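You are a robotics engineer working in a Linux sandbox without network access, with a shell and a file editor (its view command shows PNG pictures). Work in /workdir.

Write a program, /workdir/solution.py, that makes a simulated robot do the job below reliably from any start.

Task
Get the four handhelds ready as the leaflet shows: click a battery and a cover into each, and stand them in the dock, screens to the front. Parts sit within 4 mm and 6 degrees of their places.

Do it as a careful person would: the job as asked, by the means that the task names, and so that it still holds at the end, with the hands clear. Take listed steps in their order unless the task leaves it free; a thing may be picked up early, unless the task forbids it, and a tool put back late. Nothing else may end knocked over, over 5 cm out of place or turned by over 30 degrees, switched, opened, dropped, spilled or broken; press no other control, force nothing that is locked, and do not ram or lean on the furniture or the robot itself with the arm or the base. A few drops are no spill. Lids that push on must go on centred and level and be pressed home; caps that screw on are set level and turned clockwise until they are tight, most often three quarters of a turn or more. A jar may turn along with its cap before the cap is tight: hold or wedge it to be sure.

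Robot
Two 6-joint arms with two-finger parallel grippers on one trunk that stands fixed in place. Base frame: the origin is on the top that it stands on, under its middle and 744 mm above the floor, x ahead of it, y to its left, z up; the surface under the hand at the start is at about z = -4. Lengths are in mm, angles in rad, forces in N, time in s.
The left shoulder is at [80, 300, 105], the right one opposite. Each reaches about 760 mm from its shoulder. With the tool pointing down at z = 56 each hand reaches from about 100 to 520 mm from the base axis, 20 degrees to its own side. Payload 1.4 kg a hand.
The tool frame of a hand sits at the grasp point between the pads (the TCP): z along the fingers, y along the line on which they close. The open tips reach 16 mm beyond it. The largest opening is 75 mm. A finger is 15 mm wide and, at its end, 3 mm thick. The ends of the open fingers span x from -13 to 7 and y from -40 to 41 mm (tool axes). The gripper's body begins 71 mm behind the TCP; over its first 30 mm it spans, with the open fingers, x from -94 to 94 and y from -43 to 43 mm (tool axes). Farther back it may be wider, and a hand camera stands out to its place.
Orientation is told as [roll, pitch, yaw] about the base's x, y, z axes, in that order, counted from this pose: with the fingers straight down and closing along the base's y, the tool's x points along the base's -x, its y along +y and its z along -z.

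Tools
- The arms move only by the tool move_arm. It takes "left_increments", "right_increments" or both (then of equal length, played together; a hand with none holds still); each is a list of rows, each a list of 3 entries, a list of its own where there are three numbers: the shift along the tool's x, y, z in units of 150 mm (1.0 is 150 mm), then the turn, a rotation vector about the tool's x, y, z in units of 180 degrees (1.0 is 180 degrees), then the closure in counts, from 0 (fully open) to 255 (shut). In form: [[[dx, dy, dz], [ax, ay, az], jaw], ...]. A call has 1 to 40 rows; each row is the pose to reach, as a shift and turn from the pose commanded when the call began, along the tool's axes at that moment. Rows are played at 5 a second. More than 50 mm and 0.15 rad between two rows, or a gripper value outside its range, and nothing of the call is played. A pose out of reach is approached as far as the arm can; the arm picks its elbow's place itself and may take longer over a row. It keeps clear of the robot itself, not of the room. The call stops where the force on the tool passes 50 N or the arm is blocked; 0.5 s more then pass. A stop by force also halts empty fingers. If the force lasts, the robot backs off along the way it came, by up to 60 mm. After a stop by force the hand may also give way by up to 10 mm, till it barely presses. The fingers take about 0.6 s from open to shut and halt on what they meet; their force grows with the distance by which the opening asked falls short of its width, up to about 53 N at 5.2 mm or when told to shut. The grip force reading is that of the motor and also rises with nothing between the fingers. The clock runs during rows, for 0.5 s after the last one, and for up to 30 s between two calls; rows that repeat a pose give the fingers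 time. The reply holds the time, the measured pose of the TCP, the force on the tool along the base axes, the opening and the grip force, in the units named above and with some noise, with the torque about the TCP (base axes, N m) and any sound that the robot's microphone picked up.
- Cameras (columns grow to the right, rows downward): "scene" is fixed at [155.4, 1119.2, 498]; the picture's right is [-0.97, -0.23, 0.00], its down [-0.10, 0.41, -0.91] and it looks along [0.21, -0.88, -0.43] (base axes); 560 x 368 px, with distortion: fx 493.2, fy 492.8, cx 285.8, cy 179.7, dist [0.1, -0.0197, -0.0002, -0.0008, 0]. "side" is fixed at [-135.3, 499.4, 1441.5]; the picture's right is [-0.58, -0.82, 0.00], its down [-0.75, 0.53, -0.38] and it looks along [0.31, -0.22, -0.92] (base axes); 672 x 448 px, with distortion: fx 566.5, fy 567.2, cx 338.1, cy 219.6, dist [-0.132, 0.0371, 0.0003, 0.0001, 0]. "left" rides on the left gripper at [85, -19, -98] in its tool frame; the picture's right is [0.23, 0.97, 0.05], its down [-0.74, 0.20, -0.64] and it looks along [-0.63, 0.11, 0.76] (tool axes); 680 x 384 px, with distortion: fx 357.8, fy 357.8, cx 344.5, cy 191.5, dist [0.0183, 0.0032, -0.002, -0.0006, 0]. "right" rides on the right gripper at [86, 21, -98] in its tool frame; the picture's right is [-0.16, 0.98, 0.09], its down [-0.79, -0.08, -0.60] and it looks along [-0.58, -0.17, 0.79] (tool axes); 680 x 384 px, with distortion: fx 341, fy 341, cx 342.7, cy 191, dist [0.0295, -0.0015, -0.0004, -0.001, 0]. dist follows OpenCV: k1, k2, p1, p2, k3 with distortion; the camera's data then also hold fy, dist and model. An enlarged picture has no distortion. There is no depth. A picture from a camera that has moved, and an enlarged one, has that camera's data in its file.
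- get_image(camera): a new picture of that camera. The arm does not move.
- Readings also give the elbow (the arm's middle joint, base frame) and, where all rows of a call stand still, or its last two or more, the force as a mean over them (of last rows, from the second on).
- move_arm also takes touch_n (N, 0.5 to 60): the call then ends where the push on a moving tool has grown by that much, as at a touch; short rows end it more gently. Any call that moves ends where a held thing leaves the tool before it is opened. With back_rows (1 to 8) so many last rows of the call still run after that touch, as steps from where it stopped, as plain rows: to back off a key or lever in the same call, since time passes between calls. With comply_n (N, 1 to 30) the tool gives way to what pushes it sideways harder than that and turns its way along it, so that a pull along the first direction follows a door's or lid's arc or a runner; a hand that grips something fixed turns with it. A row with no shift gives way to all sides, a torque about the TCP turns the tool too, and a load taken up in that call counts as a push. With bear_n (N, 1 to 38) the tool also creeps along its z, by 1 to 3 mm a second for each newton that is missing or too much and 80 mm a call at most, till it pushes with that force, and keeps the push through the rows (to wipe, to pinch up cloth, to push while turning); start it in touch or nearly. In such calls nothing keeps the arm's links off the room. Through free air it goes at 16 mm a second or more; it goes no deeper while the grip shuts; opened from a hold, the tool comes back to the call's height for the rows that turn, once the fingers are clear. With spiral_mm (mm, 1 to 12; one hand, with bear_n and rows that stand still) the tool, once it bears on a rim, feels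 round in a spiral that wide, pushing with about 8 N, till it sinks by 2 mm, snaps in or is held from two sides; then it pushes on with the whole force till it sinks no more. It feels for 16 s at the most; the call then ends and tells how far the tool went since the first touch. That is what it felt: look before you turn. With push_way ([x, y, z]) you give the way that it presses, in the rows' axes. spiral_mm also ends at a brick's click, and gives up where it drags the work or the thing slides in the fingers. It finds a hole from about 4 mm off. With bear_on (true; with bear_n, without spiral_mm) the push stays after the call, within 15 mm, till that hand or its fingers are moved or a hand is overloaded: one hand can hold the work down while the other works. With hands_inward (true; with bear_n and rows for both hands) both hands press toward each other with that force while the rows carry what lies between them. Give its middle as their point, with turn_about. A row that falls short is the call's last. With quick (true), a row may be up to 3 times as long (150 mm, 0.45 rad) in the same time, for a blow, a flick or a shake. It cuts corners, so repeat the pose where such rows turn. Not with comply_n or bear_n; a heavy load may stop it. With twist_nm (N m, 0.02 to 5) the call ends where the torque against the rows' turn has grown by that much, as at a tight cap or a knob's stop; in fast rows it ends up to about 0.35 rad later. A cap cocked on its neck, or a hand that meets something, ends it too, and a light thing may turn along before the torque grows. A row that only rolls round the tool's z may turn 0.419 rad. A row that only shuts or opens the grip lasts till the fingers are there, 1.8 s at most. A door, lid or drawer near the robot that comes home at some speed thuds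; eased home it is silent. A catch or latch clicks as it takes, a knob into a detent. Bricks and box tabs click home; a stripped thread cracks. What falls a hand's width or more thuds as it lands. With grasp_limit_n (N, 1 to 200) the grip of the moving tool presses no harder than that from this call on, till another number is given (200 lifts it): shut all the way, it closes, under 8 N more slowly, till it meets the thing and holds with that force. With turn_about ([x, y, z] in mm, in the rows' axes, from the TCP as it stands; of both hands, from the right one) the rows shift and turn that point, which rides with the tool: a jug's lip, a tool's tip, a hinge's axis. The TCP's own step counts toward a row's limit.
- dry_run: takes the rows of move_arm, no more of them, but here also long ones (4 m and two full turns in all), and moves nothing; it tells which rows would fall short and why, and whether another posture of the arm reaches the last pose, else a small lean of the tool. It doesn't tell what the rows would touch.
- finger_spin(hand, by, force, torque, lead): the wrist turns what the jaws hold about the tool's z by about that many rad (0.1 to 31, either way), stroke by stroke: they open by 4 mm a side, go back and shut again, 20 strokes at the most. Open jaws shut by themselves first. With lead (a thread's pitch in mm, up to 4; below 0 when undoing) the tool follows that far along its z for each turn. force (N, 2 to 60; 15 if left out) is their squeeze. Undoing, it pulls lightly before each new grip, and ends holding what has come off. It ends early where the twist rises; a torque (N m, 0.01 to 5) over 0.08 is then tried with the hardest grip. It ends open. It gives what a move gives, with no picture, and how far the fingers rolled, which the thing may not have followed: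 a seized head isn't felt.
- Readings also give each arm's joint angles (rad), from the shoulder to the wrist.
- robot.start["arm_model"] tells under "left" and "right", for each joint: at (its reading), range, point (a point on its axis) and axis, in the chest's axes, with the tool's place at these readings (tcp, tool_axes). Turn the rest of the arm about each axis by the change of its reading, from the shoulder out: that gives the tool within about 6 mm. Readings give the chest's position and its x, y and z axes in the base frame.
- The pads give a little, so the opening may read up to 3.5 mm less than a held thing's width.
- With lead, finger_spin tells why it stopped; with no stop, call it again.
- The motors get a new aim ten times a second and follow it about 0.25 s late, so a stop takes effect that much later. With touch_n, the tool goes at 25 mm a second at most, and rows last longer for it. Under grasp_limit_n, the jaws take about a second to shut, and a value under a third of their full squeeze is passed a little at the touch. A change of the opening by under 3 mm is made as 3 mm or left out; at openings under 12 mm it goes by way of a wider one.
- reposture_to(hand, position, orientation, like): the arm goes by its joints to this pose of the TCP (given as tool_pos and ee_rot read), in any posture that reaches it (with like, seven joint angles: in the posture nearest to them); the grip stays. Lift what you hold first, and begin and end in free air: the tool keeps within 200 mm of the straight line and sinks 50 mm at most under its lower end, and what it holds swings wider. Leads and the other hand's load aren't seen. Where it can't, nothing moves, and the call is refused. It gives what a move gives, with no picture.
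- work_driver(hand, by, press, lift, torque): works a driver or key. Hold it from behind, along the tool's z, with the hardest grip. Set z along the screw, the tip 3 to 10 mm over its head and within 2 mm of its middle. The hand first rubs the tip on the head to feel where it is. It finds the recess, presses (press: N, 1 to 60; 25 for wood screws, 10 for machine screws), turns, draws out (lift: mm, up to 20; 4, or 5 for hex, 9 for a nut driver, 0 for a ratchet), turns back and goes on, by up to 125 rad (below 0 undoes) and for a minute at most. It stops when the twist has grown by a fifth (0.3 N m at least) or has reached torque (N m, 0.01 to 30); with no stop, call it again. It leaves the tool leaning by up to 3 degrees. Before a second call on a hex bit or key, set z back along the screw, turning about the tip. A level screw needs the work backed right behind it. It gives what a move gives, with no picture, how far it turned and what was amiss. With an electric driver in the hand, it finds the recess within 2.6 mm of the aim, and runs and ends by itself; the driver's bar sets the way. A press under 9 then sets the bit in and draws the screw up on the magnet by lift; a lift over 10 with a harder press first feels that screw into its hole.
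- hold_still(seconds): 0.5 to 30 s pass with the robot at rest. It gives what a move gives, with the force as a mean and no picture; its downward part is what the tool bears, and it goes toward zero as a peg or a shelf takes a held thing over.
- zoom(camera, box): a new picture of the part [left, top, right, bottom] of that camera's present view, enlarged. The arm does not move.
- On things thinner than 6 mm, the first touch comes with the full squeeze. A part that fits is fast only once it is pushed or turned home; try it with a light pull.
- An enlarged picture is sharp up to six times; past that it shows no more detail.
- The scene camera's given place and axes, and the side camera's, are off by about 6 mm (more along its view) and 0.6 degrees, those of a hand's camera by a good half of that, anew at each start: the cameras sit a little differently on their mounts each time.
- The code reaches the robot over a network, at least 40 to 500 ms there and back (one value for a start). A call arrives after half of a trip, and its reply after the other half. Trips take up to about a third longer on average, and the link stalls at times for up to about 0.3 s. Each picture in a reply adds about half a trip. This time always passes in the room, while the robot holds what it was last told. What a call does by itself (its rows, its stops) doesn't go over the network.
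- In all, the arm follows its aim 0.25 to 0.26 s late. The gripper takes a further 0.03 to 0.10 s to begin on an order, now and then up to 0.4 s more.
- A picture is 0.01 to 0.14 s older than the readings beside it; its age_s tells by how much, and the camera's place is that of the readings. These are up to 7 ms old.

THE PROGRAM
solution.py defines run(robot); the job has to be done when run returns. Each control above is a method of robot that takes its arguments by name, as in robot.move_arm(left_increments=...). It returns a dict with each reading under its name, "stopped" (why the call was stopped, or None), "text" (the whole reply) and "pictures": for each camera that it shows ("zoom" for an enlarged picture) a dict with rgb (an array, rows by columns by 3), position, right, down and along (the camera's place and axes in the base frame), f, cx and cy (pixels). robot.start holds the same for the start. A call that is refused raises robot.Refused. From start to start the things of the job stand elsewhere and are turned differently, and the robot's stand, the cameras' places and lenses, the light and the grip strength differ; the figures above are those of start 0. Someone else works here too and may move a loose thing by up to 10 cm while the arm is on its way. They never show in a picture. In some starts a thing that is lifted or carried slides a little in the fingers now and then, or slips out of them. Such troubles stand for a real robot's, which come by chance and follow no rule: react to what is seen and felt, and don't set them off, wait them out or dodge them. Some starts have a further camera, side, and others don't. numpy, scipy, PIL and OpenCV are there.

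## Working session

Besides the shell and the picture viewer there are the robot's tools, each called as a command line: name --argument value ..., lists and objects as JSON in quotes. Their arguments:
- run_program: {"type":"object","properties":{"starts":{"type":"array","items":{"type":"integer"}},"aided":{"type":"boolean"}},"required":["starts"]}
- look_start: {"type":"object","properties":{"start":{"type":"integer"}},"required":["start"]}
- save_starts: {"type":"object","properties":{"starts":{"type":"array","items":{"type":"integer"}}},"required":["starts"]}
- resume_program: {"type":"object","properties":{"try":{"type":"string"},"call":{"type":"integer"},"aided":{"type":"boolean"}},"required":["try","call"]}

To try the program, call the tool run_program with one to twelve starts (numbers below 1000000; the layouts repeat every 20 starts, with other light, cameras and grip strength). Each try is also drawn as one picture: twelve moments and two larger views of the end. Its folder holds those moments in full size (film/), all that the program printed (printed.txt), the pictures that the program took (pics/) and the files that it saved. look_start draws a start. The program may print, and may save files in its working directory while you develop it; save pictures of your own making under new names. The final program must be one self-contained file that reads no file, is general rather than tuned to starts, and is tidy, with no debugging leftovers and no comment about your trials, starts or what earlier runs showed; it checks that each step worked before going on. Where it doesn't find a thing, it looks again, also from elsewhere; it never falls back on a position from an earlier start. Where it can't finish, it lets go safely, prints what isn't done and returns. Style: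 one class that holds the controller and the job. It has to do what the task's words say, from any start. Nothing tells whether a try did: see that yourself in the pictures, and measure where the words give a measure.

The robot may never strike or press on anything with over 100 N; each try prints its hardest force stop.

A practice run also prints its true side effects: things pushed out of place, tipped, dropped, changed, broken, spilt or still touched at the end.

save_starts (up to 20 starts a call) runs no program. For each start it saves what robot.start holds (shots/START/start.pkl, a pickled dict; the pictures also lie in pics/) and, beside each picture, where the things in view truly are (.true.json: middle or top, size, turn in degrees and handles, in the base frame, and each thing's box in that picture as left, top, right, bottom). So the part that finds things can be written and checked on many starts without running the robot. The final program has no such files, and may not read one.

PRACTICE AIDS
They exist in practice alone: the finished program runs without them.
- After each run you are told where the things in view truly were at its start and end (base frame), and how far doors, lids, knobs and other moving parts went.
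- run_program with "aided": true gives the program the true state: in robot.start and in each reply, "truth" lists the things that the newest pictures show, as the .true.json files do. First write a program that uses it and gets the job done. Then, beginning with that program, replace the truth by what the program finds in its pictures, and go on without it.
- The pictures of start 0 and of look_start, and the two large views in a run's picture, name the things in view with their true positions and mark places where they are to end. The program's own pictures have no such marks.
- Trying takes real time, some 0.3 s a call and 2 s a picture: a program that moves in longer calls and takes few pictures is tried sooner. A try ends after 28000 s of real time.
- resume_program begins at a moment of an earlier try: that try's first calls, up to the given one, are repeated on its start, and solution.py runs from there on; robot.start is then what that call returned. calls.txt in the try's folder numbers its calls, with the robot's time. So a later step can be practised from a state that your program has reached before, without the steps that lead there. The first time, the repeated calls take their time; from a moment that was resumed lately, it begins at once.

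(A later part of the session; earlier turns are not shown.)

```bash
cd /workdir && cat src/j3_move.py src/j4_handle.py
```

```text
    # ------------------------------------------------------------ keeping clear

    def balls(self, hand, q, opening, load=None):
        """Balls (x, y, z, radius) that fill a hand's load, the hand, and its arm down to the shoulder."""
        pose, points, axes = chain(hand.arm, q + hand.bias.value + hand.play.value)
        balls = [np.c_[apply(load.value @ scaled(frame, self.scale), LATTICE * half * self.scale), np.zeros(len(LATTICE))]
                 for frame, half in (load.kind.solids if load else ())]
        balls = np.concatenate(balls + [on_finger(FINGER_BALLS, 1, opening), on_finger(FINGER_BALLS, -1, opening),
                                        PALM_BALLS, [[*apply(hand.camera.value, (0, 0, -12)), 32]]])
        balls[:, :3] = apply(pose @ hand.flange.value, balls[:, :3])
        links = np.concatenate([[points[4] + 24 * axes[4]], LINKS @ points])
        balls = np.concatenate([balls, np.c_[links, np.full(len(links), 39.0)]])
        balls[:, :3] = apply(hand.base.value, balls[:, :3])
        return balls

    def surroundings(self, hand, but=(), alone=False):
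        """What a hand has to keep clear of; `alone` leaves out the other arm."""
        boxes = self.solids(thing for thing in self.things if thing.holder is not hand and thing not in but)
        boxes += FIXTURES + [(shift(z=self.floor.value[0] - 104), (2000, 2000, 100))]
        other = self.other(hand)
        return SimpleNamespace(backs=np.array([inverse(frame)[:3] for frame, _ in boxes]),
                               halves=np.array([half for _, half in boxes])[:, :, None],
                               arm=self.balls(other, other.q, other.opening)[-1 if alone else 0:])

    def clearance(self, balls, around):
        """How far an arm's balls stay from the things, from the arms, and inside the known part of the room."""
        centres, radii = balls[:, :3], balls[:, 3]
        beyond = np.abs(around.backs[:, :, :3] @ centres.T + around.backs[:, :, 3:]) - around.halves
        things = np.linalg.norm(np.maximum(beyond, 0), axis=1) + np.minimum(beyond.max(1), 0) - radii
        trays, dock = ((centres[:, :2] @ fence[:, :2].T + fence[:, 2]).max(1) for fence in self.fences)
        return np.array([things[:, :-3].min(), min(apart(balls, around.arm), apart(balls[:-len(LINKS)], balls[-3:])),
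                         (np.maximum(35 + 0.36 * centres[:, 2] - trays, 20 - dock) - radii).min()])

    def effort(self, hand, pose, opening, around):
        """How awkward a pose is for an arm; infinite where it can't be taken."""
        q = self.joints(hand, pose)
        spare = slack(hand.arm, q)
        if spare < 3:
            return np.inf
        things, arms, fence = self.clearance(self.balls(hand, q, opening), around)
        if things < -1.5 or arms < 8:
            return np.inf
        return 25 / spare + 6 / (things + 2) + 30 / arms + max(0.0, -fence) / 1.5

    def descend(self, cost, middle, reach):
        """The least cost and its place within a box, by ever narrower random draws around the best ones so far."""
        def draw(centres, share):
            places = centres + share * self.random.uniform(np.negative(reach), reach, centres.shape)
            return [(cost(place), place) for place in np.clip(places, np.subtract(middle, reach), np.add(middle, reach))]

        best = draw(np.tile(middle, (350, 1)), 1.0)
        for share, count in ((0.5, 12), (0.35, 10), (0.25, 6), (0.2, 4), (0.15, 3), (0.1, 2), (0.05, 1)):
            best = sorted(best, key=lambda option: option[0])[:count]
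            best += draw(np.tile([place for _, place in best], (60 // count, 1)), share)
        return min(best, key=lambda option: option[0])

    def route(self, hand, goal):
        """Poses that lead to a goal: the straight way through the postures, or else a detour."""
        around, load = self.surroundings(hand), self.load(hand)
        opening = max(hand.opening, 75 - hand.jaw / 3.4)

        def margins(pose):
            q = self.joints(hand, pose)
            return np.append(self.clearance(self.balls(hand, q, opening, load), around), slack(hand.arm, q))

        ends = self.tool(hand), goal
        needed = np.minimum((16, 25, 0, 1), np.minimum(*map(margins, ends)) - (2, 3, 5, 1))
        a, b = (posture_of(hand.arm, inverse(hand.arm.foot) @ pose) for pose in ends)
        for attempt in range(600):
            width = min(1.0, attempt / 150) * np.array([0.3, 70, 50, 0.3, 0.3, 0.3])
            bend = (self.random.normal(size=6) + (0.3 * hand.side, -0.7, 1, -0.3, 0, 0)) * width
            shares = np.sort(self.random.uniform(size=(2, 6 if attempt > 200 else 1)), axis=0)
            poses = self.arc(hand, [a, *(a + (b - a) * shares + bend)[:2 * attempt], b])
            if all((margins(pose) >= needed).all() for pose in poses[1::2] + poses[::2]):
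                return poses
        raise RuntimeError(f"the {hand.name} arm has no free way")

    # ------------------------------------------------------------ moving

    @staticmethod
    def posed(hand, posture):
        """The pose of one of the listed postures."""
        mirror = math.radians(hand.side)
        return hand.arm.foot @ pose_of(hand.arm, np.multiply(posture, (mirror, 1, 1, abs(mirror), mirror, mirror)))

    @staticmethod
    def arc(hand, postures):
        """Poses along a chain of postures, near enough to each other for rows."""
        poses = []
        for a, b in zip(postures, postures[1:]):
            probe = [pose_of(hand.arm, posture) for posture in np.linspace(a, b, 5)]
            count = 1 + int(4 * np.max([np.divide(gap(p, q), (30, 7)) for p, q in zip(probe, probe[1:])]))
            poses += [hand.arm.foot @ pose_of(hand.arm, posture) for posture in np.linspace(a, b, count + 1)[1:]]
        return poses

    def command(self, hand, steps, **options):
        """Play nudges of the commanded pose as rows; gives why the call was stopped, or None."""
        rows = [[(v[:3] / 150).tolist(), (v[3:] / np.pi).tolist(), hand.jaw] for v in np.array(steps, float)]
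        self.note(self.robot.move_arm(**{hand.name + "_increments": rows}, **options))
        for thing in self.things:
            if thing.holder and thing.holder.opening < thing.holder.width - 5:
                self.lose(thing, "slipped out of the fingers")
        return self.reply["stopped"]

    def follow(self, hand, poses):
        """Lead the tool through true poses."""
        for k in range(0, len(poses), 40):
            here = chain(hand.arm, hand.q)[0]
            steps = [between(here, chain(hand.arm, self.joints(hand, pose))[0]) for pose in poses[k:k + 40]]
            if self.command(hand, steps):
                raise RuntimeError(f"the {hand.name} arm was stopped: {self.reply['stopped']}")

    def line(self, hand, goal, step=12.0):
        """Move the tool straight to a pose, in rows of `step` mm."""
        here = self.tool(hand)
        way, (mm, degrees) = between(here, goal), gap(here, goal)
        count = 1 + int(max(mm / step, degrees / 4))
        self.follow(hand, [here @ nudge(way * (k + 1) / count) for k in range(count)])

    def reach(self, hand, goal, within=1.0, step=12.0):
        """Move straight to a pose, and correct what the soft joints leave of the way."""
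        for _ in range(3):
            miss = between(goal, self.tool(hand)) * (1, 1, 0.7, 100, 100, 60)
            if np.abs(miss).max() > within:
                self.line(hand, goal, step)

    def travel(self, hand, goal):
        if max(gap(self.tool(hand), goal)) > 4:
            hand.retreat = None
            self.follow(hand, self.route(hand, goal))
        hand.retreat = goal

    def park(self, hand):
        if gap(self.tool(hand), self.posed(hand, REST))[0] > 15:
            self.travel(hand, self.posed(hand, REST))

    @staticmethod
    def ask_opening(hand, opening):
        """Have the next rows open the fingers this wide."""
        hand.jaw = int(np.clip(255 - 3.4 * opening, 0, 255))

    def set_opening(self, hand, opening, **options):
        self.ask_opening(hand, opening)
        self.command(hand, np.zeros((2, 6)), **options)

    # ------------------------------------------------------------ taking and leaving things

    def lose(self, thing, why):
        """Stop believing in a thing, and break off the step."""
        self.last_seen = self.where(thing)[:3, 3]
        self.forget(thing)
        raise RuntimeError(f"a {thing.kind.name} {why}")

    def confirm(self, hand, *things):
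        """Measure things again, and break off the step unless they are about where they were."""
        before = [self.where(thing) for thing in things]
        view = self.look(hand)
        if view.missed or any(thing not in view.found for thing in things):
            self.scan(view)
        for thing, pose in zip(things, before):
            if thing not in view.found and not thing.holder:
                self.lose(thing, "is no longer at its place")
            if gap(pose, self.where(thing))[0] > 12:
                raise RuntimeError(f"a {thing.kind.name} has moved")
        return view

    def on(self, pose, frame):
        """Where a frame of a model is on a thing at a pose."""
        return pose @ scaled(frame, self.scale)

    def at(self, pose, grasp):
        """Where the tool is in a grasp of a thing at a pose."""
        return self.on(pose, grasp.frame) @ grasp.hold

    def efforts(self, poses, grasps, but=(), room=3.0):
        """The efforts to come down on poses of a thing, by pose, hand and grasp."""
        table = np.empty((len(poses), 2, len(grasps)))
        for h, hand in enumerate(self.hands):
            around = self.surroundings(hand, but, alone=True)
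            for (p, pose), (g, grasp) in itertools.product(enumerate(poses), enumerate(grasps)):
                tool = self.at(pose, grasp)
                table[p, h, g] = np.inf if slack(hand.arm, self.joints(hand, HOVER @ tool)) < 2 else (
                    grasp.price + self.effort(hand, tool, grasp.width * self.scale + 2 * room, around))
        return table

    def present_grasp(self, thing):
        return SimpleNamespace(frame=ORIGIN, hold=inverse(thing.value), price=0.0, width=thing.holder.width / self.scale)

    def wide_enough(self, hand, tool, width, thing):
        """An opening that leaves the fingers as much room towards a thing as towards its neighbours."""
        around, q = self.surroundings(hand, [thing], alone=True), self.joints(hand, tool)
        return width + 2 * max((2.5, 3.5, 5, 7), key=lambda room: min(
            room, self.clearance(self.balls(hand, q, width + 2 * room), around)[0] + 1) + room / 100)

    def grip(self, hand, thing, grasp):
        width = grasp.width * self.scale
        self.set_opening(hand, 0, grasp_limit_n=200 if thing.kind in HANDHELDS else 35)
        if not width - 4.5 < hand.opening < width + 2.5:
            self.set_opening(hand, width + 8)
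            raise RuntimeError(f"the fingers missed a {thing.kind.name}")
        hand.width = width
        self.put(thing, self.where(thing), hand, spread(1.5, 1.5))
        thing.value[1, 3] = 0

    def release(self, hand, thing):
        opening = self.wide_enough(hand, self.tool(hand), hand.width, thing)
        self.put(thing, self.where(thing), None, spread(2, 2))
        thing.fresh = True
        self.set_opening(hand, opening)

    def pick(self, hand, thing, grasp):
        self.park(self.other(hand))
        self.ask_opening(hand, self.wide_enough(hand, self.at(thing.value, grasp), grasp.width * self.scale, thing))
        self.travel(hand, HOVER @ self.at(thing.value, grasp))
        for height in (23 if thing.kind in HANDHELDS else 15, 0):
            self.confirm(hand, thing)
            self.reach(hand, shift(z=height) @ self.at(thing.value, grasp), 1.2)
        self.grip(hand, thing, grasp)
        self.line(hand, HOVER @ self.tool(hand))

    def free_spots(self, kind, count):
        """Poses where a thing can be laid on the table, as near as may be to where both hands reach well."""
        boxes = self.solids(thing for thing in self.things if not thing.holder) + FIXTURES
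        spots, height = [], self.floor.value[0] - 3.5 + kind.half[2] * self.scale
        for x, y, yaw in itertools.product(range(70, 380, 12), range(-210, 211, 30), range(0, 180, 30)):
            pose = lying(x, y, height, yaw)
            spots.append((max(self.rough(pose, kind.half), 12) + math.hypot(x - 140, y) / 10, x, y, yaw, pose))
        chosen = []
        for _, x, y, yaw, pose in sorted(spots, key=lambda spot: spot[0])[:400]:
            outline = apply(pose, LATTICE * kind.half)
            if all(gap(pose, other)[0] > 25 or gap(pose, other)[1] > 1 for other in chosen) and all(
                    distances(outline, frame, half).min() > 14 for frame, half in boxes):
                chosen += [pose, pose @ turn(z=180)]
            if len(chosen) >= count:
                break
        return chosen

    def lay_down(self, hand, thing, spot):
        self.park(self.other(hand))
        self.travel(hand, HOVER @ spot @ inverse(thing.value))
        self.confirm(hand, thing)
        self.reach(hand, shift(z=8) @ spot @ inverse(thing.value), 2.0)
        self.line(hand, shift(z=-1) @ spot @ inverse(thing.value), 4)
        self.release(hand, thing)
        self.line(hand, HOVER @ self.tool(hand))
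        self.confirm(hand, thing)

    # ------------------------------------------------------------ batteries and covers

    def seats(self, host, stage):
        """The poses that a part may have in a handheld."""
        return [self.on(host.value, stage.seat) @ turn(z=yaw) for yaw in stage.yaws]

    def misfit(self, part, host, stage):
        """How far a part is from its seat: sideways and upward in mm, and in degrees."""
        miss = min((between(seat, self.where(part)) for seat in self.seats(host, stage)), key=lambda v: v[3:] @ v[3:])
        return np.array([math.hypot(*miss[:2]), miss[2], math.degrees(np.linalg.norm(miss[3:]))])

    def fit_next(self, stage):
        """Do the next move towards a part of this stage in every handheld."""
        for host in self.of_kind(stage.after):
            if not host.firm:
                host.kind = stage.before
                self.things.append(self.new_thing(stage.part, self.seats(host, stage)[0]))
        parts, hosts = self.of_kind(stage.part), self.of_kind(stage.before)
        if not hosts:
            return self.stages.remove(stage)
        held = next((part for part in parts if part.holder), None)
        for part, host in itertools.product(() if held else parts, hosts):
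            if (self.misfit(part, host, stage) < ON_SEAT).all():
                return self.press(part, host, stage)
        grasps = stage.part.grasps
        seating = np.concatenate([self.efforts(self.seats(host, stage), grasps, [host]) for host in hosts])
        if held:
            first, picking = [self.present_grasp(held)], np.full((1, 2, 1), np.inf)
            picking[0, int(held.holder is self.hands[1])] = 0
            direct = np.concatenate([self.efforts(self.seats(host, stage), first, [host]) for host in hosts]) + picking
            if direct.min() < 60:
                host, yaw = divmod(least(direct)[0], len(stage.yaws))
                return self.insert(held, hosts[host], stage, yaw)
        else:
            first, picking = grasps, self.efforts([part.value for part in parts], grasps)
            direct = picking + seating.min(0)
        if direct.min() > 25:
            spots = self.free_spots(stage.part, 60)
            onward = (self.efforts(spots, grasps) + seating.min(0)).min((1, 2))
            laying = self.efforts(spots, first) + onward[:, None, None] + 0.1 * np.arange(len(spots))[:, None, None]
            if held:
                return self.lay_down(held.holder, held, spots[least(laying + picking)[0]])
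            direct = np.minimum(direct, picking + laying.min(0) + 15)
        part, hand, grasp = least(direct)
        return self.pick(self.hands[hand], parts[part], grasps[grasp])

    def insert(self, part, host, stage, yaw):
        """Line a held part up with its seat and leave it lying on it."""
        hand = part.holder

        def above(height):
            return self.seats(host, stage)[yaw] @ shift(z=height) @ inverse(part.value)

        self.park(self.other(hand))
        self.travel(hand, above(36))
        self.confirm(hand, part, host)
        for _ in range(4):
            self.reach(hand, above(12), 0.8)
            self.confirm(hand, part, host)
            if np.abs(between(above(12), self.tool(hand)) * (1, 1, 0.3, 50, 50, 60)).max() < 1.0:
                break
        self.line(hand, above(4.5), 3)
        self.confirm(hand, part, host)
        if (self.misfit(part, host, stage) > ON_SEAT).any():
            raise RuntimeError(f"a {part.kind.name} didn't get onto its seat")
        self.release(hand, part)
        self.loosen(host, JOSTLE)
        self.line(hand, shift(z=30) @ self.tool(hand))
        self.confirm(hand, part, host)

    def press(self, part, host, stage):
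        """Press with the fingertips on the middle of a part that lies on its seat, until it clicks."""
        ways = PRESSES[part.kind.name]
        _, h, way = least(self.efforts([part.value], ways, [part, host], -8))
        hand = self.hands[h]
        self.park(self.other(hand))
        self.ask_opening(hand, 65)
        self.travel(hand, shift(z=22) @ self.at(part.value, ways[way]))
        self.confirm(hand, part)
        self.ask_opening(hand, 14)
        self.reach(hand, shift(z=3) @ self.at(part.value, ways[way]), 1.5, 6)
        down, depth, clicked = np.r_[-self.tool(hand)[2, :3], 0, 0, 0], 0, False
        while not clicked and depth < 60 and np.linalg.norm(hand.force) < 43:
            step = 4 if hand.force[2] < 26 else 2
            stopped, depth = self.command(hand, np.linspace(0 * down, step * down, 3)[1:]), depth + step
            clicked = any(sound in self.reply["text"] for sound in ("snap", "click"))
            if stopped:
                break
        self.command(hand, np.linspace(0 * down, -(depth + 5) * down, 5)[1:])
        self.ask_opening(hand, 65)
        self.line(hand, shift(z=25) @ self.tool(hand), 7)
        self.loosen(host, JOSTLE)
        part.fresh = True
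        self.confirm(hand, part, host)
        if (self.misfit(part, host, stage) > (3, 2.8 if clicked else 1.8, 4)).any():
            raise RuntimeError(f"a {part.kind.name} didn't click in")
        self.forget(part)
        host.kind, host.firm = stage.after, True

    # ------------------------------------------------------------ the dock

    def pockets(self):
        """The poses of handhelds that stand in the dock."""
        return [self.on(dock.value, mouth @ STANDING) for dock in self.of_kind(DOCK) for mouth in MOUTHS]

    def docked(self, thing):
        return not thing.holder and any(np.less(gap(thing.value, pocket), (4, 5)).all() for pocket in self.pockets())

    def dock_next(self):
        """Do the next move towards all handhelds standing in the dock."""
        waiting = [thing for thing in self.of_kind(CLOSED) if not self.docked(thing)]
        free = [k for k, pocket in enumerate(self.pockets())
                if all(thing.holder or gap(pocket, thing.value)[0] > 40 for thing in self.of_kind(CLOSED))]
        pockets = [self.pockets()[k] for k in free]
        docking = self.efforts(pockets, FRONT_GRASPS)
        held = next((thing for thing in waiting if thing.holder), None)
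        lying_ones = [thing for thing in waiting if thing is not held]
        grasps = BACK_GRASPS + FRONT_GRASPS
        picking = self.efforts([thing.value for thing in lying_ones], grasps)
        # the effort to get each handheld into either hand, held from the front
        getting = np.minimum(picking[:, ::-1, :len(BACK_GRASPS)].min(2) + 10, picking[:, :, len(BACK_GRASPS):].min(2))
        total = getting[:, None] + docking.min(2)
        if held:
            h = int(held.holder is self.hands[1])
            own = docking.min(2) + 30
            own[:, h] = self.efforts(pockets, [self.present_grasp(held)])[:, h, 0]
            total = np.concatenate([total, [own]])
        rows, columns = linear_sum_assignment(np.minimum(total.min(2), 300))
        row, column = (rows[-1], columns[-1]) if held else min(zip(rows, columns), key=lambda pair: total[pair].min())
        taker = total[row, column].argmin()
        if not held:
            picking[row, taker, :len(BACK_GRASPS)] += 100
            picking[row, 1 - taker, len(BACK_GRASPS):] += 100
            hand, grasp = least(picking[row])
            self.pick(self.hands[hand], lying_ones[row], grasps[grasp])
        elif taker == h and np.isfinite(total[row, column, h]):
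            self.stand(held, free[column])
        else:
            self.hand_over(held, FRONT_GRASPS, np.minimum(docking[column, 1 - h], 100))

    def hand_over(self, thing, grasps, prices):
        """Pass a thing to the other hand, which takes it from the opposite side."""
        giver = thing.holder
        taker = self.other(giver)
        pose, grasp = self.meeting(thing, grasps, prices)
        away = shift(*(self.on(pose, grasp.frame)[:3, 2] * 50))
        self.park(taker)
        self.travel(giver, pose @ inverse(thing.value))
        self.look(giver)
        self.ask_opening(taker, 75)
        self.travel(taker, away @ self.at(self.where(thing), grasp))
        for share in (0.55, 0):
            self.look(taker)
            self.reach(taker, scaled(away, share) @ self.at(self.where(thing), grasp), 1.2)
        self.grip(taker, thing, grasp)
        self.set_opening(giver, 75)
        self.line(giver, inverse(away) @ self.tool(giver))
        self.look(giver)
        self.look(taker)
        self.park(giver)

    def meeting(self, thing, grasps, prices):
        """A pose of a held thing, and a grasp of it, at which both hands can meet."""
        hands = thing.holder, self.other(thing.holder)
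        arounds = [self.surroundings(hand, [thing], alone=True) for hand in hands]

        def posed(place):
            return shift(*place[:3]) @ turn(x=-90 * hands[0].side) @ turn(*place[3:5]) @ turn(z=place[5])

        def cost(place):
            pose, grasp = posed(place), int(place[6])
            tools = pose @ inverse(thing.value), self.at(pose, grasps[grasp])
            joints = [(h, self.joints(hands[h], shift(*pose[:3, 2] * away) @ tools[h]))
                      for h, away in ((0, 0), (1, 0), (0, 50), (1, -50))]
            spare = min(slack(hands[h].arm, q) for h, q in joints)
            if spare < 6:
                return 1000 - spare
            balls = [self.balls(hands[h], q, 75, self.load(hands[h])) for h, q in joints]
            room = np.min([self.clearance(some, arounds[h]) for some, (h, _) in zip(balls, joints)], axis=0)
            room = min(*(room - (20, 15, 0)), 5 * (apart(balls[0][-len(balls[1]):], balls[1]) - 7))
            return 500 - room if room < 0 else 200 / spare + 60 / (room + 10) + place[2] / 25 + prices[grasp]

        half = len(grasps) / 2
        value, place = self.descend(cost, (290, 0, 190, 0, 0, 180, half), (120, 160, 90, 45, 45, 130, half - 0.01))
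        if value > 400:
            raise RuntimeError("the hands find no place to meet")
        return posed(place), grasps[int(place[6])]

    def viewpoint(self, hand, points, slope, distance, avoid=()):
        """A free pose from which a hand's camera sees some points well, clear of the balls to avoid."""
        around, middle = self.surroundings(hand, alone=not avoid), np.mean(points, axis=0)
        around.arm = np.concatenate([around.arm, *avoid])
        screens = self.solids(thing for thing in self.of_kind(CLOSED) if self.docked(thing))

        def posed(place):
            tool = turn(*place[:2]) @ turn(z=place[2]) @ DOWN
            tool[:3, 3] = middle - apply(tool @ hand.camera.value, np.array([place[3], -0.22, 1]) * place[4])
            return tool

        def cost(place):
            tool = posed(place)
            q, eye = self.joints(hand, tool), (tool @ hand.camera.value)[:3, 3]
            spare = slack(hand.arm, q)
            if spare < 5:
                return 1000 - spare
            rays = np.linspace(eye, points, 12)[:-1].reshape(-1, 3)
            room = min(*(self.clearance(self.balls(hand, q, 75), around) - (25, 30, 0)),
                       apart(np.c_[rays, np.zeros(len(rays))], around.arm) - 3)
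            if room < 0:
                return 500 - room
            steep = (eye - middle)[2] / np.linalg.norm(eye - middle)
            return abs(place[4] - distance) / 40 + 10 * abs(steep - slope) + 30 / spare + 5 * hidden(eye, points, screens, 2).sum()

        value, place = self.descend(cost, (0, 0, 0, 0, 310), (65, 65, 180, 0.45, 130))
        return posed(place) if value < 400 else None

    def stand(self, thing, k):
        """Lower a handheld into a pocket of the dock while the other hand's camera watches."""
        hand, (dock,) = thing.holder, self.of_kind(DOCK)
        watcher = self.other(hand)

        def above(height):
            return self.pockets()[k] @ shift(y=height) @ inverse(thing.value)

        self.park(watcher)
        self.travel(hand, above(62))
        self.look(hand)
        mouth = apply(self.on(dock.value, MOUTHS[k]), [(x, -15, z) for x in (-30, 30) for z in (0, 50)])
        post = self.viewpoint(watcher, mouth, 0.7, 180,
                              [self.balls(hand, self.joints(hand, above(0) @ shift(z=z)), 75) for z in (0, -55)])
        if post is not None:
            self.ask_opening(watcher, 75)
            self.travel(watcher, post)
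            self.confirm(watcher, dock)
        for height in (42, 42, 22):
            self.reach(hand, above(height), 1.0, 6)
            self.look(watcher)
        self.line(hand, above(-2), 6)
        self.look(watcher)
        self.release(hand, thing)
        self.line(hand, self.tool(hand) @ shift(z=-55))
        self.look(watcher)
        self.look(hand)

    # ------------------------------------------------------------ the job

    def missing(self):
        """The names of the things that the job needs and whose places aren't known."""
        empty, loaded, closed, batteries, covers, docks = (
            len(self.of_kind(kind)) for kind in (*HANDHELDS, BATTERY, COVER, DOCK))
        lacks = {"the dock": docks < 1, "a handheld": empty + loaded + closed < 4, "a battery": batteries < empty,
                 "a cover": covers < empty + loaded}
        return [name for name in lacks if lacks[name]]

    def search(self):
        """Look for what is missing: around the place where it was last seen, and then all over the table."""
        for radius in () if self.last_seen is None else (0, 0, 60, 100, 140):
            spot = np.r_[self.last_seen[:2] + radius * self.random.normal(size=2), self.floor.value]
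            for hand in sorted(self.hands, key=lambda hand: 200 * bool(self.load(hand)) - hand.side * spot[1]):
                post = self.viewpoint(hand, [spot], 1.0, 330)
                if post is not None:
                    self.glance(hand, post)
                if not self.missing():
                    return
        for hand, posture in itertools.product(self.hands, SURVEY):
            self.glance(hand, self.posed(hand, posture) @ turn(z=self.random.uniform(-20, 20)))
            if not self.missing():
                return
        raise RuntimeError(f"{' and '.join(self.missing())} can't be found")

    def glance(self, hand, post):
        self.park(self.other(hand))
        if not self.load(hand):
            self.ask_opening(hand, 75)
        self.travel(hand, post)
        self.scan(self.look(hand))

    def back_off(self):
        """Bring the hands back into free air after a step was broken off."""
        for hand in self.hands:
            if hand.retreat is not None and gap(self.tool(hand), hand.retreat)[0] > 10:
                self.line(hand, hand.retreat, 8)

    def step(self):
        """Do what comes next; gives whether there was anything left to do."""
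        if self.missing():
            self.search()
        elif self.stages:
            self.fit_next(self.stages[0])
        elif not all(map(self.docked, self.of_kind(CLOSED))):
            self.dock_next()
        else:
            return False
        return True

    def run(self):
        self.survey()
        setbacks = 0
        while setbacks < 6:
            try:
                if not self.step():
                    break
            except RuntimeError as why:
                print(f"Setback: {why}.")
                setbacks += 1
                self.back_off()
        for hand in self.hands:
            self.park(hand)
```

```bash
cd /workdir/dev && for f in dbg.py e5.py e6.py lib.py ed.py vw.py crop.py calls.py ft.py res.py rp.py sim.py; do echo "#### $f"; cat $f; done
```

```text
#### dbg.py


import pickle
np.set_printoptions(precision=2,suppress=True,linewidth=200)
DEG=np.array([1,1,1,57.3,57.3,57.3])
class Rec:
    def __init__(s,robot): s.r=robot; s.start=robot.start; s.Refused=robot.Refused; s.log=[]; s.job=None; s.truth=robot.start.get('truth')
    def __getattr__(s,name):
        def call(**kw):
            snap=pickle.dumps({k:v for k,v in s.job.snapshot().items()}) if name=='get_image' else None
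            r=getattr(s.r,name)(**kw); s.log.append((name,kw,dict(r),snap))
            if r.get('truth'): s.truth=r['truth']
            return r
        return call
def _snapshot(s):
    return dict(cov=s.cov.astype(np.float32) if 0 else None,values=[u.value for u in s.unknowns],cams={h.name:s.where(h.camera) for h in s.hands},tools={h.name:s.tool(h) for h in s.hands},scale=s.scale,things=[(t.kind.name,s.where(t),t.holder and t.holder.name) for t in s.things])
Job.snapshot=_snapshot
def extra(r): return [l for l in r['text'].split('\n') if not l.startswith(('left_','right_','chest','clock','left joints','right joints','stops so far'))]
def show(job,things=None):
    for t in sorted(things or job.things,key=lambda t:t.kind.name):
        P=job.where(t); print('   ',t.kind.name,P[:3,3].round(1),round(heading(P),1),round(lean(P),1))
def run(robot):
    rec=Rec(robot)
    if 'RESUME' in globals():
        print('resume start keys',[k for k in robot.start if not k.startswith(('left','right'))],list(robot.start.get('pictures',{})))
        rec.start=dict(robot.start); rec.start.update(robot.hold_still(seconds=0.5)); rec.start['pictures']={c:robot.get_image(camera=c)['pictures'][c] for c in ('left','right')}
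    job=rec.job=Job(rec)
    try: exp(job)
    finally: pickle.dump((rec.start,rec.log),open('log.pkl','wb'))
def _name(a):
    if isinstance(a,SimpleNamespace):
        if hasattr(a,'kind'): return a.kind.name.split()[-1][:4]+('H' if a.kind in HANDHELDS else '')+str(JOB[0].where(a)[:3,3].round().astype(int).tolist())
        if hasattr(a,'jaw'): return a.name[0].upper()
        if hasattr(a,'hold'): return 'g(%d,%d,y%d)'%(heading(a.frame),round(-math.degrees(math.atan2(-a.hold[0,2],-a.hold[2,2]))),a.frame[1,3])
        return ''
    if isinstance(a,np.ndarray) and a.shape==(4,4): return str(a[:3,3].round().astype(int).tolist()+[round(heading(a))])
    return str(a) if isinstance(a,(int,np.integer,str)) else ''
JOB=[None]
def _trace(n):
    f=getattr(Job,n)
    def g(s,*a,**k):
        JOB[0]=s; print(f'#{len(s.robot.log)} t{s.reply["clock"]:.0f}',n.upper(),*[_name(x) for x in a]); return f(s,*a,**k)
    setattr(Job,n,g)
for _n in 'pick lay_down insert press hand_over stand search'.split():
    if hasattr(Job,_n): _trace(_n)
_cmd=Job.command
def _command(s,h,steps,**k):
    try: return _cmd(s,h,steps,**k)
    finally:
        e=extra(s.reply)
        if e or np.linalg.norm(h.force)>9: print(f'   #{len(s.robot.log)}',h.name[0],'F',h.force,'z %.1f'%s.tool(h)[2,3],'op',h.opening,*e)
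Job.command=_command
_fit=fit_shape; FITS=[]
def fit_shape(view,shape,*a,**k):
    f=_fit(view,shape,*a,**k); FITS.append((shape,f)); return f
_mis=Job.misfit
def _misfit(s,*a):
    m=_mis(s,*a)
    if m[0]<15: print('   misfit',m)
    return m
Job.misfit=_misfit
_trk=Job.track
def _track(s,view):
    JOB[0]=s; FITS.clear(); held=[(t,t.value) for t in s.things if t.holder]; _trk(s,view)
    if view.missed: print(f'   #{len(s.robot.log)} missed',*map(_name,view.missed))
    for t,v in held:
        if t not in view.found: print(f'   #{len(s.robot.log)} held not seen by',view.hand.name,[(float(round(f.score,2)),round(f.amount)) for sh,f in FITS if sh is t.kind.shape])
        elif gap(v,t.value)[0]>1.5 or gap(v,t.value)[1]>1.2: print(f'   #{len(s.robot.log)} slid',(between(v,t.value)*DEG).round(1))
    return view
Job.track=_track
_dis=Job.examine
def _examine(s,view,g):
    JOB[0]=s; k=len(view.found); FITS.clear(); _dis(s,view,g)
    if len(s.fences[0])>1 and len(view.found)>k: t=view.found[-1]; print(f'   #{len(s.robot.log)} discover',_name(t),'lean %.0f score %.2f'%(lean(t.value),max(f.score for _,f in FITS)))
Job.examine=_examine
#### e5.py
def exp(s):
    try: s.run()
    finally: show(s)
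#### e6.py
RESUME=1
def exp(s):
    s.stages=s.stages[RESUME:]
    _sv=s.survey
    def sv():
        _sv(); show(s)
    s.survey=sv
    try: s.run()
    finally: show(s)
#### lib.py
import pickle, json, glob, sys, os, time
_src=''.join(open(f).read() for f in sorted(glob.glob('/workdir/src/*.py')))
open('/tmp/built.py','w').write(_src); exec(compile(_src,'/tmp/built.py','exec'))
np.set_printoptions(precision=2,suppress=True,linewidth=200)
sys.path.insert(0,'/workdir/dev')
from mont import mont
def start(s): return pickle.load(open(f'/workdir/shots/{s}/start.pkl','rb'))
def truth(s):
    T={}
    for f in glob.glob(f'/workdir/shots/{s%20}/pics/*.true.json')+glob.glob(f'/workdir/shots/{s%20+20}/pics/*.true.json'):
        for t in json.load(open(f))['things']:
            if not any(k[0]==t['name'] and abs(k[1][0]-t['centre'][0])+abs(k[1][1]-t['centre'][1])<30 for k in T): T[(t['name'],tuple(t['centre']))]=t
    return list(T.values())
def tpose(t):
    T=lying(*t['centre'],t['yaw'])
    if t['name']=='charging dock': T[2,3]=t['foot_top_z'][0]
    return T
def draw(view,items,k=2,gamma=.7):
    o=cv2.resize(np.clip(view.colour[...,:3],0,255).astype(np.uint8)[...,::-1],None,fx=k,fy=k,interpolation=cv2.INTER_CUBIC)
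    o=(255*(o/255.)**gamma).astype(np.uint8)
    cs,_=cv2.findContours(cv2.resize((view.free>1000).astype(np.uint8),None,fx=k,fy=k,interpolation=0),cv2.RETR_LIST,1); cv2.drawContours(o,cs,-1,(255,0,255),1)
    for it in items:
        sh,T=it[:2]; i,P,px,n,w=edges_in(view,sh,T,it[3] if len(it)>3 else ())
        for p in px: cv2.circle(o,tuple(np.rint(((p+.5)*k-.5)*16).astype(int)),12,(0,255,0),-1,cv2.LINE_AA,4)
        if len(it)>2 and len(px): cv2.putText(o,it[2],tuple((px.mean(0)*k).astype(int)),0,0.5,(255,255,0),2)
    return o
def show(job):
    for t in sorted(job.things,key=lambda t:t.kind.name):
        P=job.where(t); print('   ',t.kind.name,P[:3,3].round(1),round(heading(P),1),round(lean(P),1),np.sqrt(np.diag(job.cov)[t.slot])[:3].round(1))
#### ed.py
def sub(p,*pairs):
    p='/workdir/'+p; s=open(p).read()
    for a,b in pairs:
        assert a in s,(p,a); s=s.replace(a,b)
    open(p,'w').write(s)
def span(p,a,b,new):
    p='/workdir/'+p; s=open(p).read(); i=s.index(a); j=s.index(b,i) if b else len(s); open(p,'w').write(s[:i]+new+s[j:])
#### vw.py
# vw.py run idx... : pictures with the belief before each
from lib import *
K={k.name:k for k in (BATTERY,COVER,EMPTY,LOADED,CLOSED,DOCK)}
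def loadlog(run):
    f=glob.glob(f'/workdir/runs/{run}*/log.pkl'); return pickle.load(open(sorted(f,key=len)[0],'rb'))
if __name__=='__main__':
    st,log=loadlog(sys.argv[1]); ims=[]; ids=[i for i,l in enumerate(log) if l[0]=='get_image']
    a=[x for x in sys.argv[2:] if x[0]!='+']; raw='+raw' in sys.argv
    for i in a:
        i=int(i); i=ids[i] if i<0 else max(j for j in ids if j<i)
        n,kw,r,snap=log[i]; sn=pickle.loads(snap); v=make_view(r['pictures'][kw['camera']])
        o=draw(v,[] if raw else [(K[k].shape,scaled(inverse(sn['cams'][kw['camera']])@P,1/sn['scale'])) for k,P,h in sn['things']]); cv2.putText(o,f'{i+1} {kw["camera"]}',(5,25),0,.9,(0,0,255),2); ims.append(o)
    mont(ims,'/workdir/dev/m1.png',2 if len(ims)>1 else 1,0.55 if len(ims)>1 else 1)
#### crop.py
# crop.py run x0 y0 x1 y1 k idx... : raw enlarged crops
from vw import *
st,log=loadlog(sys.argv[1]); x0,y0,x1,y1,k=map(int,sys.argv[2:7]); ims=[]
for i in sys.argv[7:]:
    n,kw,r,snap=log[int(i)-1]; v=make_view(r['pictures'][kw.get('camera') if n=='get_image' else 'zoom'])
    o=cv2.resize(np.clip(v.colour[...,:3],0,255).astype(np.uint8)[y0:y1,x0:x1,::-1],None,fx=k,fy=k,interpolation=cv2.INTER_CUBIC); ims.append((255*(o/255.)**.75).astype(np.uint8))
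mont(ims,'/workdir/dev/m1.png',2 if len(ims)>1 else 1,1)
#### calls.py
# calls.py run a b : raw calls with truth of nearest things
from vw import *
st,log=loadlog(sys.argv[1])
for i in range(int(sys.argv[2])-1,min(len(log),int(sys.argv[3]))):
    n,kw,r,snap=log[i]
    if n=='get_image':
        sn=pickle.loads(snap); T=sn['tools'][kw['camera']]
        near=sorted(r.get('truth') or [],key=lambda t:np.linalg.norm(np.array(t['centre'])-T[:3,3]))
        near=[t for t in near if 'tray' not in t['name']][:2]
        print(i+1,'img',kw['camera'],T[:3,3].round(1),[(t['name'],t['centre'],t['yaw']) for t in near])
    elif n=='move_arm':
        for h in ('left','right'):
            if h+'_increments' in kw:
                rows=kw[h+'_increments']; print(i+1,h[0],len(rows),(np.array(rows[-1][0])*150).round(1),(np.array(rows[-1][1])*180).round(1),rows[-1][2],'->',r[h+'_tool_pos'],'F',r[h+'_force'],'op',r[h+'_opening'],r['stopped'] or '',[l for l in r['text'].split('\n') if 'heard' in l] or '')
    else: print(i+1,n,kw)
#### ft.py
# ft.py run kind idx... : refit things of a kind in logged pictures with the current models
from vw import *
st,log=loadlog(sys.argv[1])
class R:
    start=st
    def get_image(s,camera): return s.r
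r=R(); job=Job(r)
ids=[int(a)-1 for a in sys.argv[3:]] or [i for i,l in enumerate(log) if l[0]=='get_image']
def setup(i):
    n,kw,r.r,snap=log[i]; sn=pickle.loads(snap); job.note(next(l[2] for l in log[i::-1] if l[0]!='get_image'))
    for u,v in zip(job.unknowns[:12],sn['values']): u.value=v
    job.things=[SimpleNamespace(kind=K[k],value=P,holder=None,held=h) for k,P,h in sn['things']]
    return job.photograph(job.hands[kw['camera']=='right'])
if __name__=='__main__':
  for i in ids:
    v=setup(i)
    for t in job.things:
        if t.kind.name!=sys.argv[2]: continue
        g=job.as_seen(v,t.value); f=fit_shape(v,t.kind.shape,g,spread(8,4),NEAR,job.screens(v,[o for o in job.things if o is not t]))
        if f.amount>20: print(i+1,t.held or '',t.value[:2,3].round(),'score %.2f amount %.0f'%(f.score,f.amount),(between(g,f.pose)*[1,1,1,57,57,57]).round(1),(np.sqrt(np.diag(f.noise))*[1,1,1,57,57,57]).round(1))
#### res.py
# res.py run idx.. : per-edge residuals (mm, + = inward) of the held/nearest closed handheld
import sys; a=sys.argv[1:]; sys.argv=['',a[0],'cover']
from ft import *
E=np.array(handheld_edges()+front_edges()+cover_edges(COVER_SEAT)); eid=np.concatenate([[k]*max(1,int(np.linalg.norm(e[3:6]-e[:3])/3)) for k,e in enumerate(E)]); R={}
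for i in map(int,a[1:]):
    v=setup(i-1); t=max([t for t in job.things if t.kind is CLOSED],key=lambda t:t.value[2,3]); sh=CLOSED.shape; sc=job.screens(v,[o for o in job.things if o is not t])
    g=job.as_seen(v,t.value); f=fit_shape(v,sh,g,spread(8,4),NEAR,sc); print(i,'%.2f %.0f'%(f.score,f.amount),(between(g,f.pose)*[1,1,1,57,57,57]).round(1),(np.sqrt(np.diag(f.noise))*[1,1,1,57,57,57]).round(1))
    idx,P,px,n,w=edges_in(v,sh,f.pose,sc); m,s=match_edges(v,sh.tint[idx],px,n,3)
    for k in set(eid[idx]):
        q=eid[idx]==k
        if q.sum()>2: R.setdefault(k,{})[i]='%4.1f/%2.0f'%(np.median(m[q]),np.median(s[q]))
for k in sorted(R): print('%6.1f %6.1f %6.1f'%tuple((E[k,:3]+E[k,3:6])/2),'|',*[R[k].get(int(i),'       ') for i in a[1:]])
#### rp.py
# replay a logged run with the run's own solution.py (or current src with cur=True), up to call n
import pickle,glob,sys,io,contextlib
sys.path.insert(0,'/workdir/dev')
class Stop(BaseException): pass
def replay(run,n=10**9,cur=False,quiet=True):
    d=sorted(glob.glob(f'/workdir/runs/{run}*'),key=len)[0]; st,log=pickle.load(open(d+'/log.pkl','rb'))
    path='/workdir/solution.py' if cur else d+'/solution.py'; G={}; exec(compile(open(path).read(),path,'exec'),G)
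    class R:
        start=st; k=0
        class Refused(Exception): pass
        def __getattr__(s,name):
            def call(**kw):
                if s.k>=min(n,len(log)): raise Stop
                l=log[s.k]; s.k+=1
                if l[0]!=name or set(l[1])!=set(kw): print('DIVERGED at',s.k); raise Stop
                return l[2]
            return call
    rec=G['Rec'](R()); job=rec.job=G['Job'](rec)
    try:
        with contextlib.redirect_stdout(io.StringIO()) if quiet else contextlib.nullcontext(): G['exp'](job)
    except Stop: pass
    except Exception as e: print('EXC',repr(e))
    G['job']=G['s']=job; G['log']=log; G['start_']=st
    src=open('/workdir/dev/lib.py').read(); exec('import pickle,json,glob,sys,time\n'+src[src.index('np.set_print'):src.index('def show')],G)
    return G
#### sim.py
# planner only: ideal arms, no pictures
from lib import *
exec(open('/workdir/dev/dbg.py').read())
import io,contextlib
EXTRA=json.load(open('/workdir/dev/leaf.json')) if os.path.exists('/workdir/dev/leaf.json') else {}
class Ideal:
    def __init__(s,n):
        s.start=start(n%40); s.log=[]; s.r={k:v for k,v in s.start.items() if k!='pictures'}; s.r['text']='heard: snap'; s.r['stopped']=None; s.least=999; s.T=truth(n)
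        s.leaf=([t for t in s.T if t['name']=='leaflet']+[EXTRA.get(str(n%20))])[0]
    def move_arm(s,**kw):
        s.log.append(0); s.r=dict(s.r)
        for h in s.job.hands:
            rows=kw.get(h.name+'_increments')
            if not rows: continue
            T0=Job.reading(s.r,h); prev=T0; assert len(rows)<=40
            for row in rows:
                T=T0@nudge(np.r_[np.array(row[0])*150,np.array(row[1])*np.pi]); g=gap(prev,T); assert g[0]<50 and g[1]<8.5,g; prev=T
                if s.leaf:
                    B=s.job.balls(h,joints_of(h.arm,inverse(h.arm.foot)@T),h.opening,s.job.load(h)); L=s.leaf; a,b,c=L['size']; P=np.abs(apply(inverse(lying(*L['centre'][:2],L['centre'][2]-c/2,L['yaw'])),B[:,:3]))
                    e=np.c_[P[:,0]-a/2,(P[:,1]*c+P[:,2]*b/2-b*c/2)/math.hypot(c,b/2),P[:,2]-c]; d=(np.linalg.norm(np.maximum(e,0),axis=1)+np.minimum(e.max(1),0)-B[:,3]).min()
                    if d<s.least: s.least=d; s.when=len(s.log)
            s.r[h.name+'_tool_pos']=T[:3,3]; s.r[h.name+'_ee_rot']=Rotation.from_matrix((T@DOWN)[:3,:3]).as_euler('xyz'); s.r['clock']+=len(rows)/5+.8
            s.r[h.name+'_opening']=75-row[2]/3.4 if row[2]<255 else h.want
        return s.r
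    def hold_still(s,**k): return s.r
class SJ(Job):
    def survey(s):
        T=s.robot.T; s.size.value[0]=[t['size'][0]/360 for t in T if 'dock' in t['name']][0]; rng=np.random.default_rng(s.n)
        for t in T:
            k={'handheld':EMPTY,'battery':BATTERY,'battery cover':COVER,'charging dock':DOCK}.get(t['name'])
            if k: s.things.append(s.new_thing(k,tpose(t)@turn(z=rng.uniform(0,360) if s.n>=20 and k is BATTERY else 180*rng.integers(2) if s.n>=20 and k is EMPTY else 0)))
            if k is EMPTY: s.floor.value[0]=t['foot_top_z'][0]
        for h in s.hands:
            h.bias.value=np.radians(rng.normal(0,1,6)*[0,.3,.3,2,1.5,2]); h.base.value=h.base.value@shift(np.degrees(h.bias.value[3])*3.9)@turn(y=-1)
        s.fences = [s.outline((*HANDHELDS, BATTERY, COVER), 420), s.outline((*HANDHELDS, COVER, DOCK), 200)]
        R=np.full((2*int(CHART_HALF[1]/3)+1,2*int(CHART_HALF[0]/3)+1),5,np.float32)
        for k in (EMPTY,BATTERY,COVER,DOCK):
            P=np.concatenate([apply(f,LATTICE*(h+14))[:,:2] for f,h in s.solids(s.of_kind(k))]); C=cv2.boxPoints(cv2.minAreaRect(((P-CHART_MIDDLE)/3+np.array(R.shape[::-1])//2).astype(np.float32))); cv2.fillConvexPoly(R,C.astype(np.int32),60)
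        s.roughness=R
        for h in s.hands: s.park(h)
    def look(s,h): return SimpleNamespace(found=list(s.things),missed=[],hand=h)
    def scan(s,*a,**k): pass
    def grip(s,h,t,g): h.want=g.width*s.scale; Job.grip(s,h,t,g)
    def release(s,h,t):
        Job.release(s,h,t)
        if t.kind is not CLOSED and t.value[2,3]>s.floor.value[0]+15: t.value=shift(z=-4.5)@t.value
def one(n,verbose=False):
    r=Ideal(n); job=r.job=SJ(r); job.n=n; out=io.StringIO(); t0=time.time(); res='ok'
    with contextlib.redirect_stdout(out):
        try: job.run()
        except Exception as e:
            import traceback; res=repr(e); traceback.print_exc(file=out)
    txt='\n'.join(l for l in out.getvalue().split('\n') if not l.startswith('   '))
    if verbose: print(txt)
    print(n,res,'docked',sum(map(job.docked,job.of_kind(CLOSED))),'calls',len(r.log),'t %.0f cpu %.0f'%(r.r['clock'],time.time()-t0),'relays',txt.count('LAY_DOWN L batt'),txt.count('LAY_DOWN R cove'),'other',txt.count('LAY_DOWN')-txt.count('LAY_DOWN L batt')-txt.count('LAY_DOWN R cove'),'overs',txt.count('HAND_OVER'),'setbacks',txt.count('etback'),'leaf %.0f'%r.least,getattr(r,'when',''),flush=True)
    return job
if __name__=='__main__':
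    for n in sys.argv[1:]: one(int(n),len(sys.argv)==2)
```

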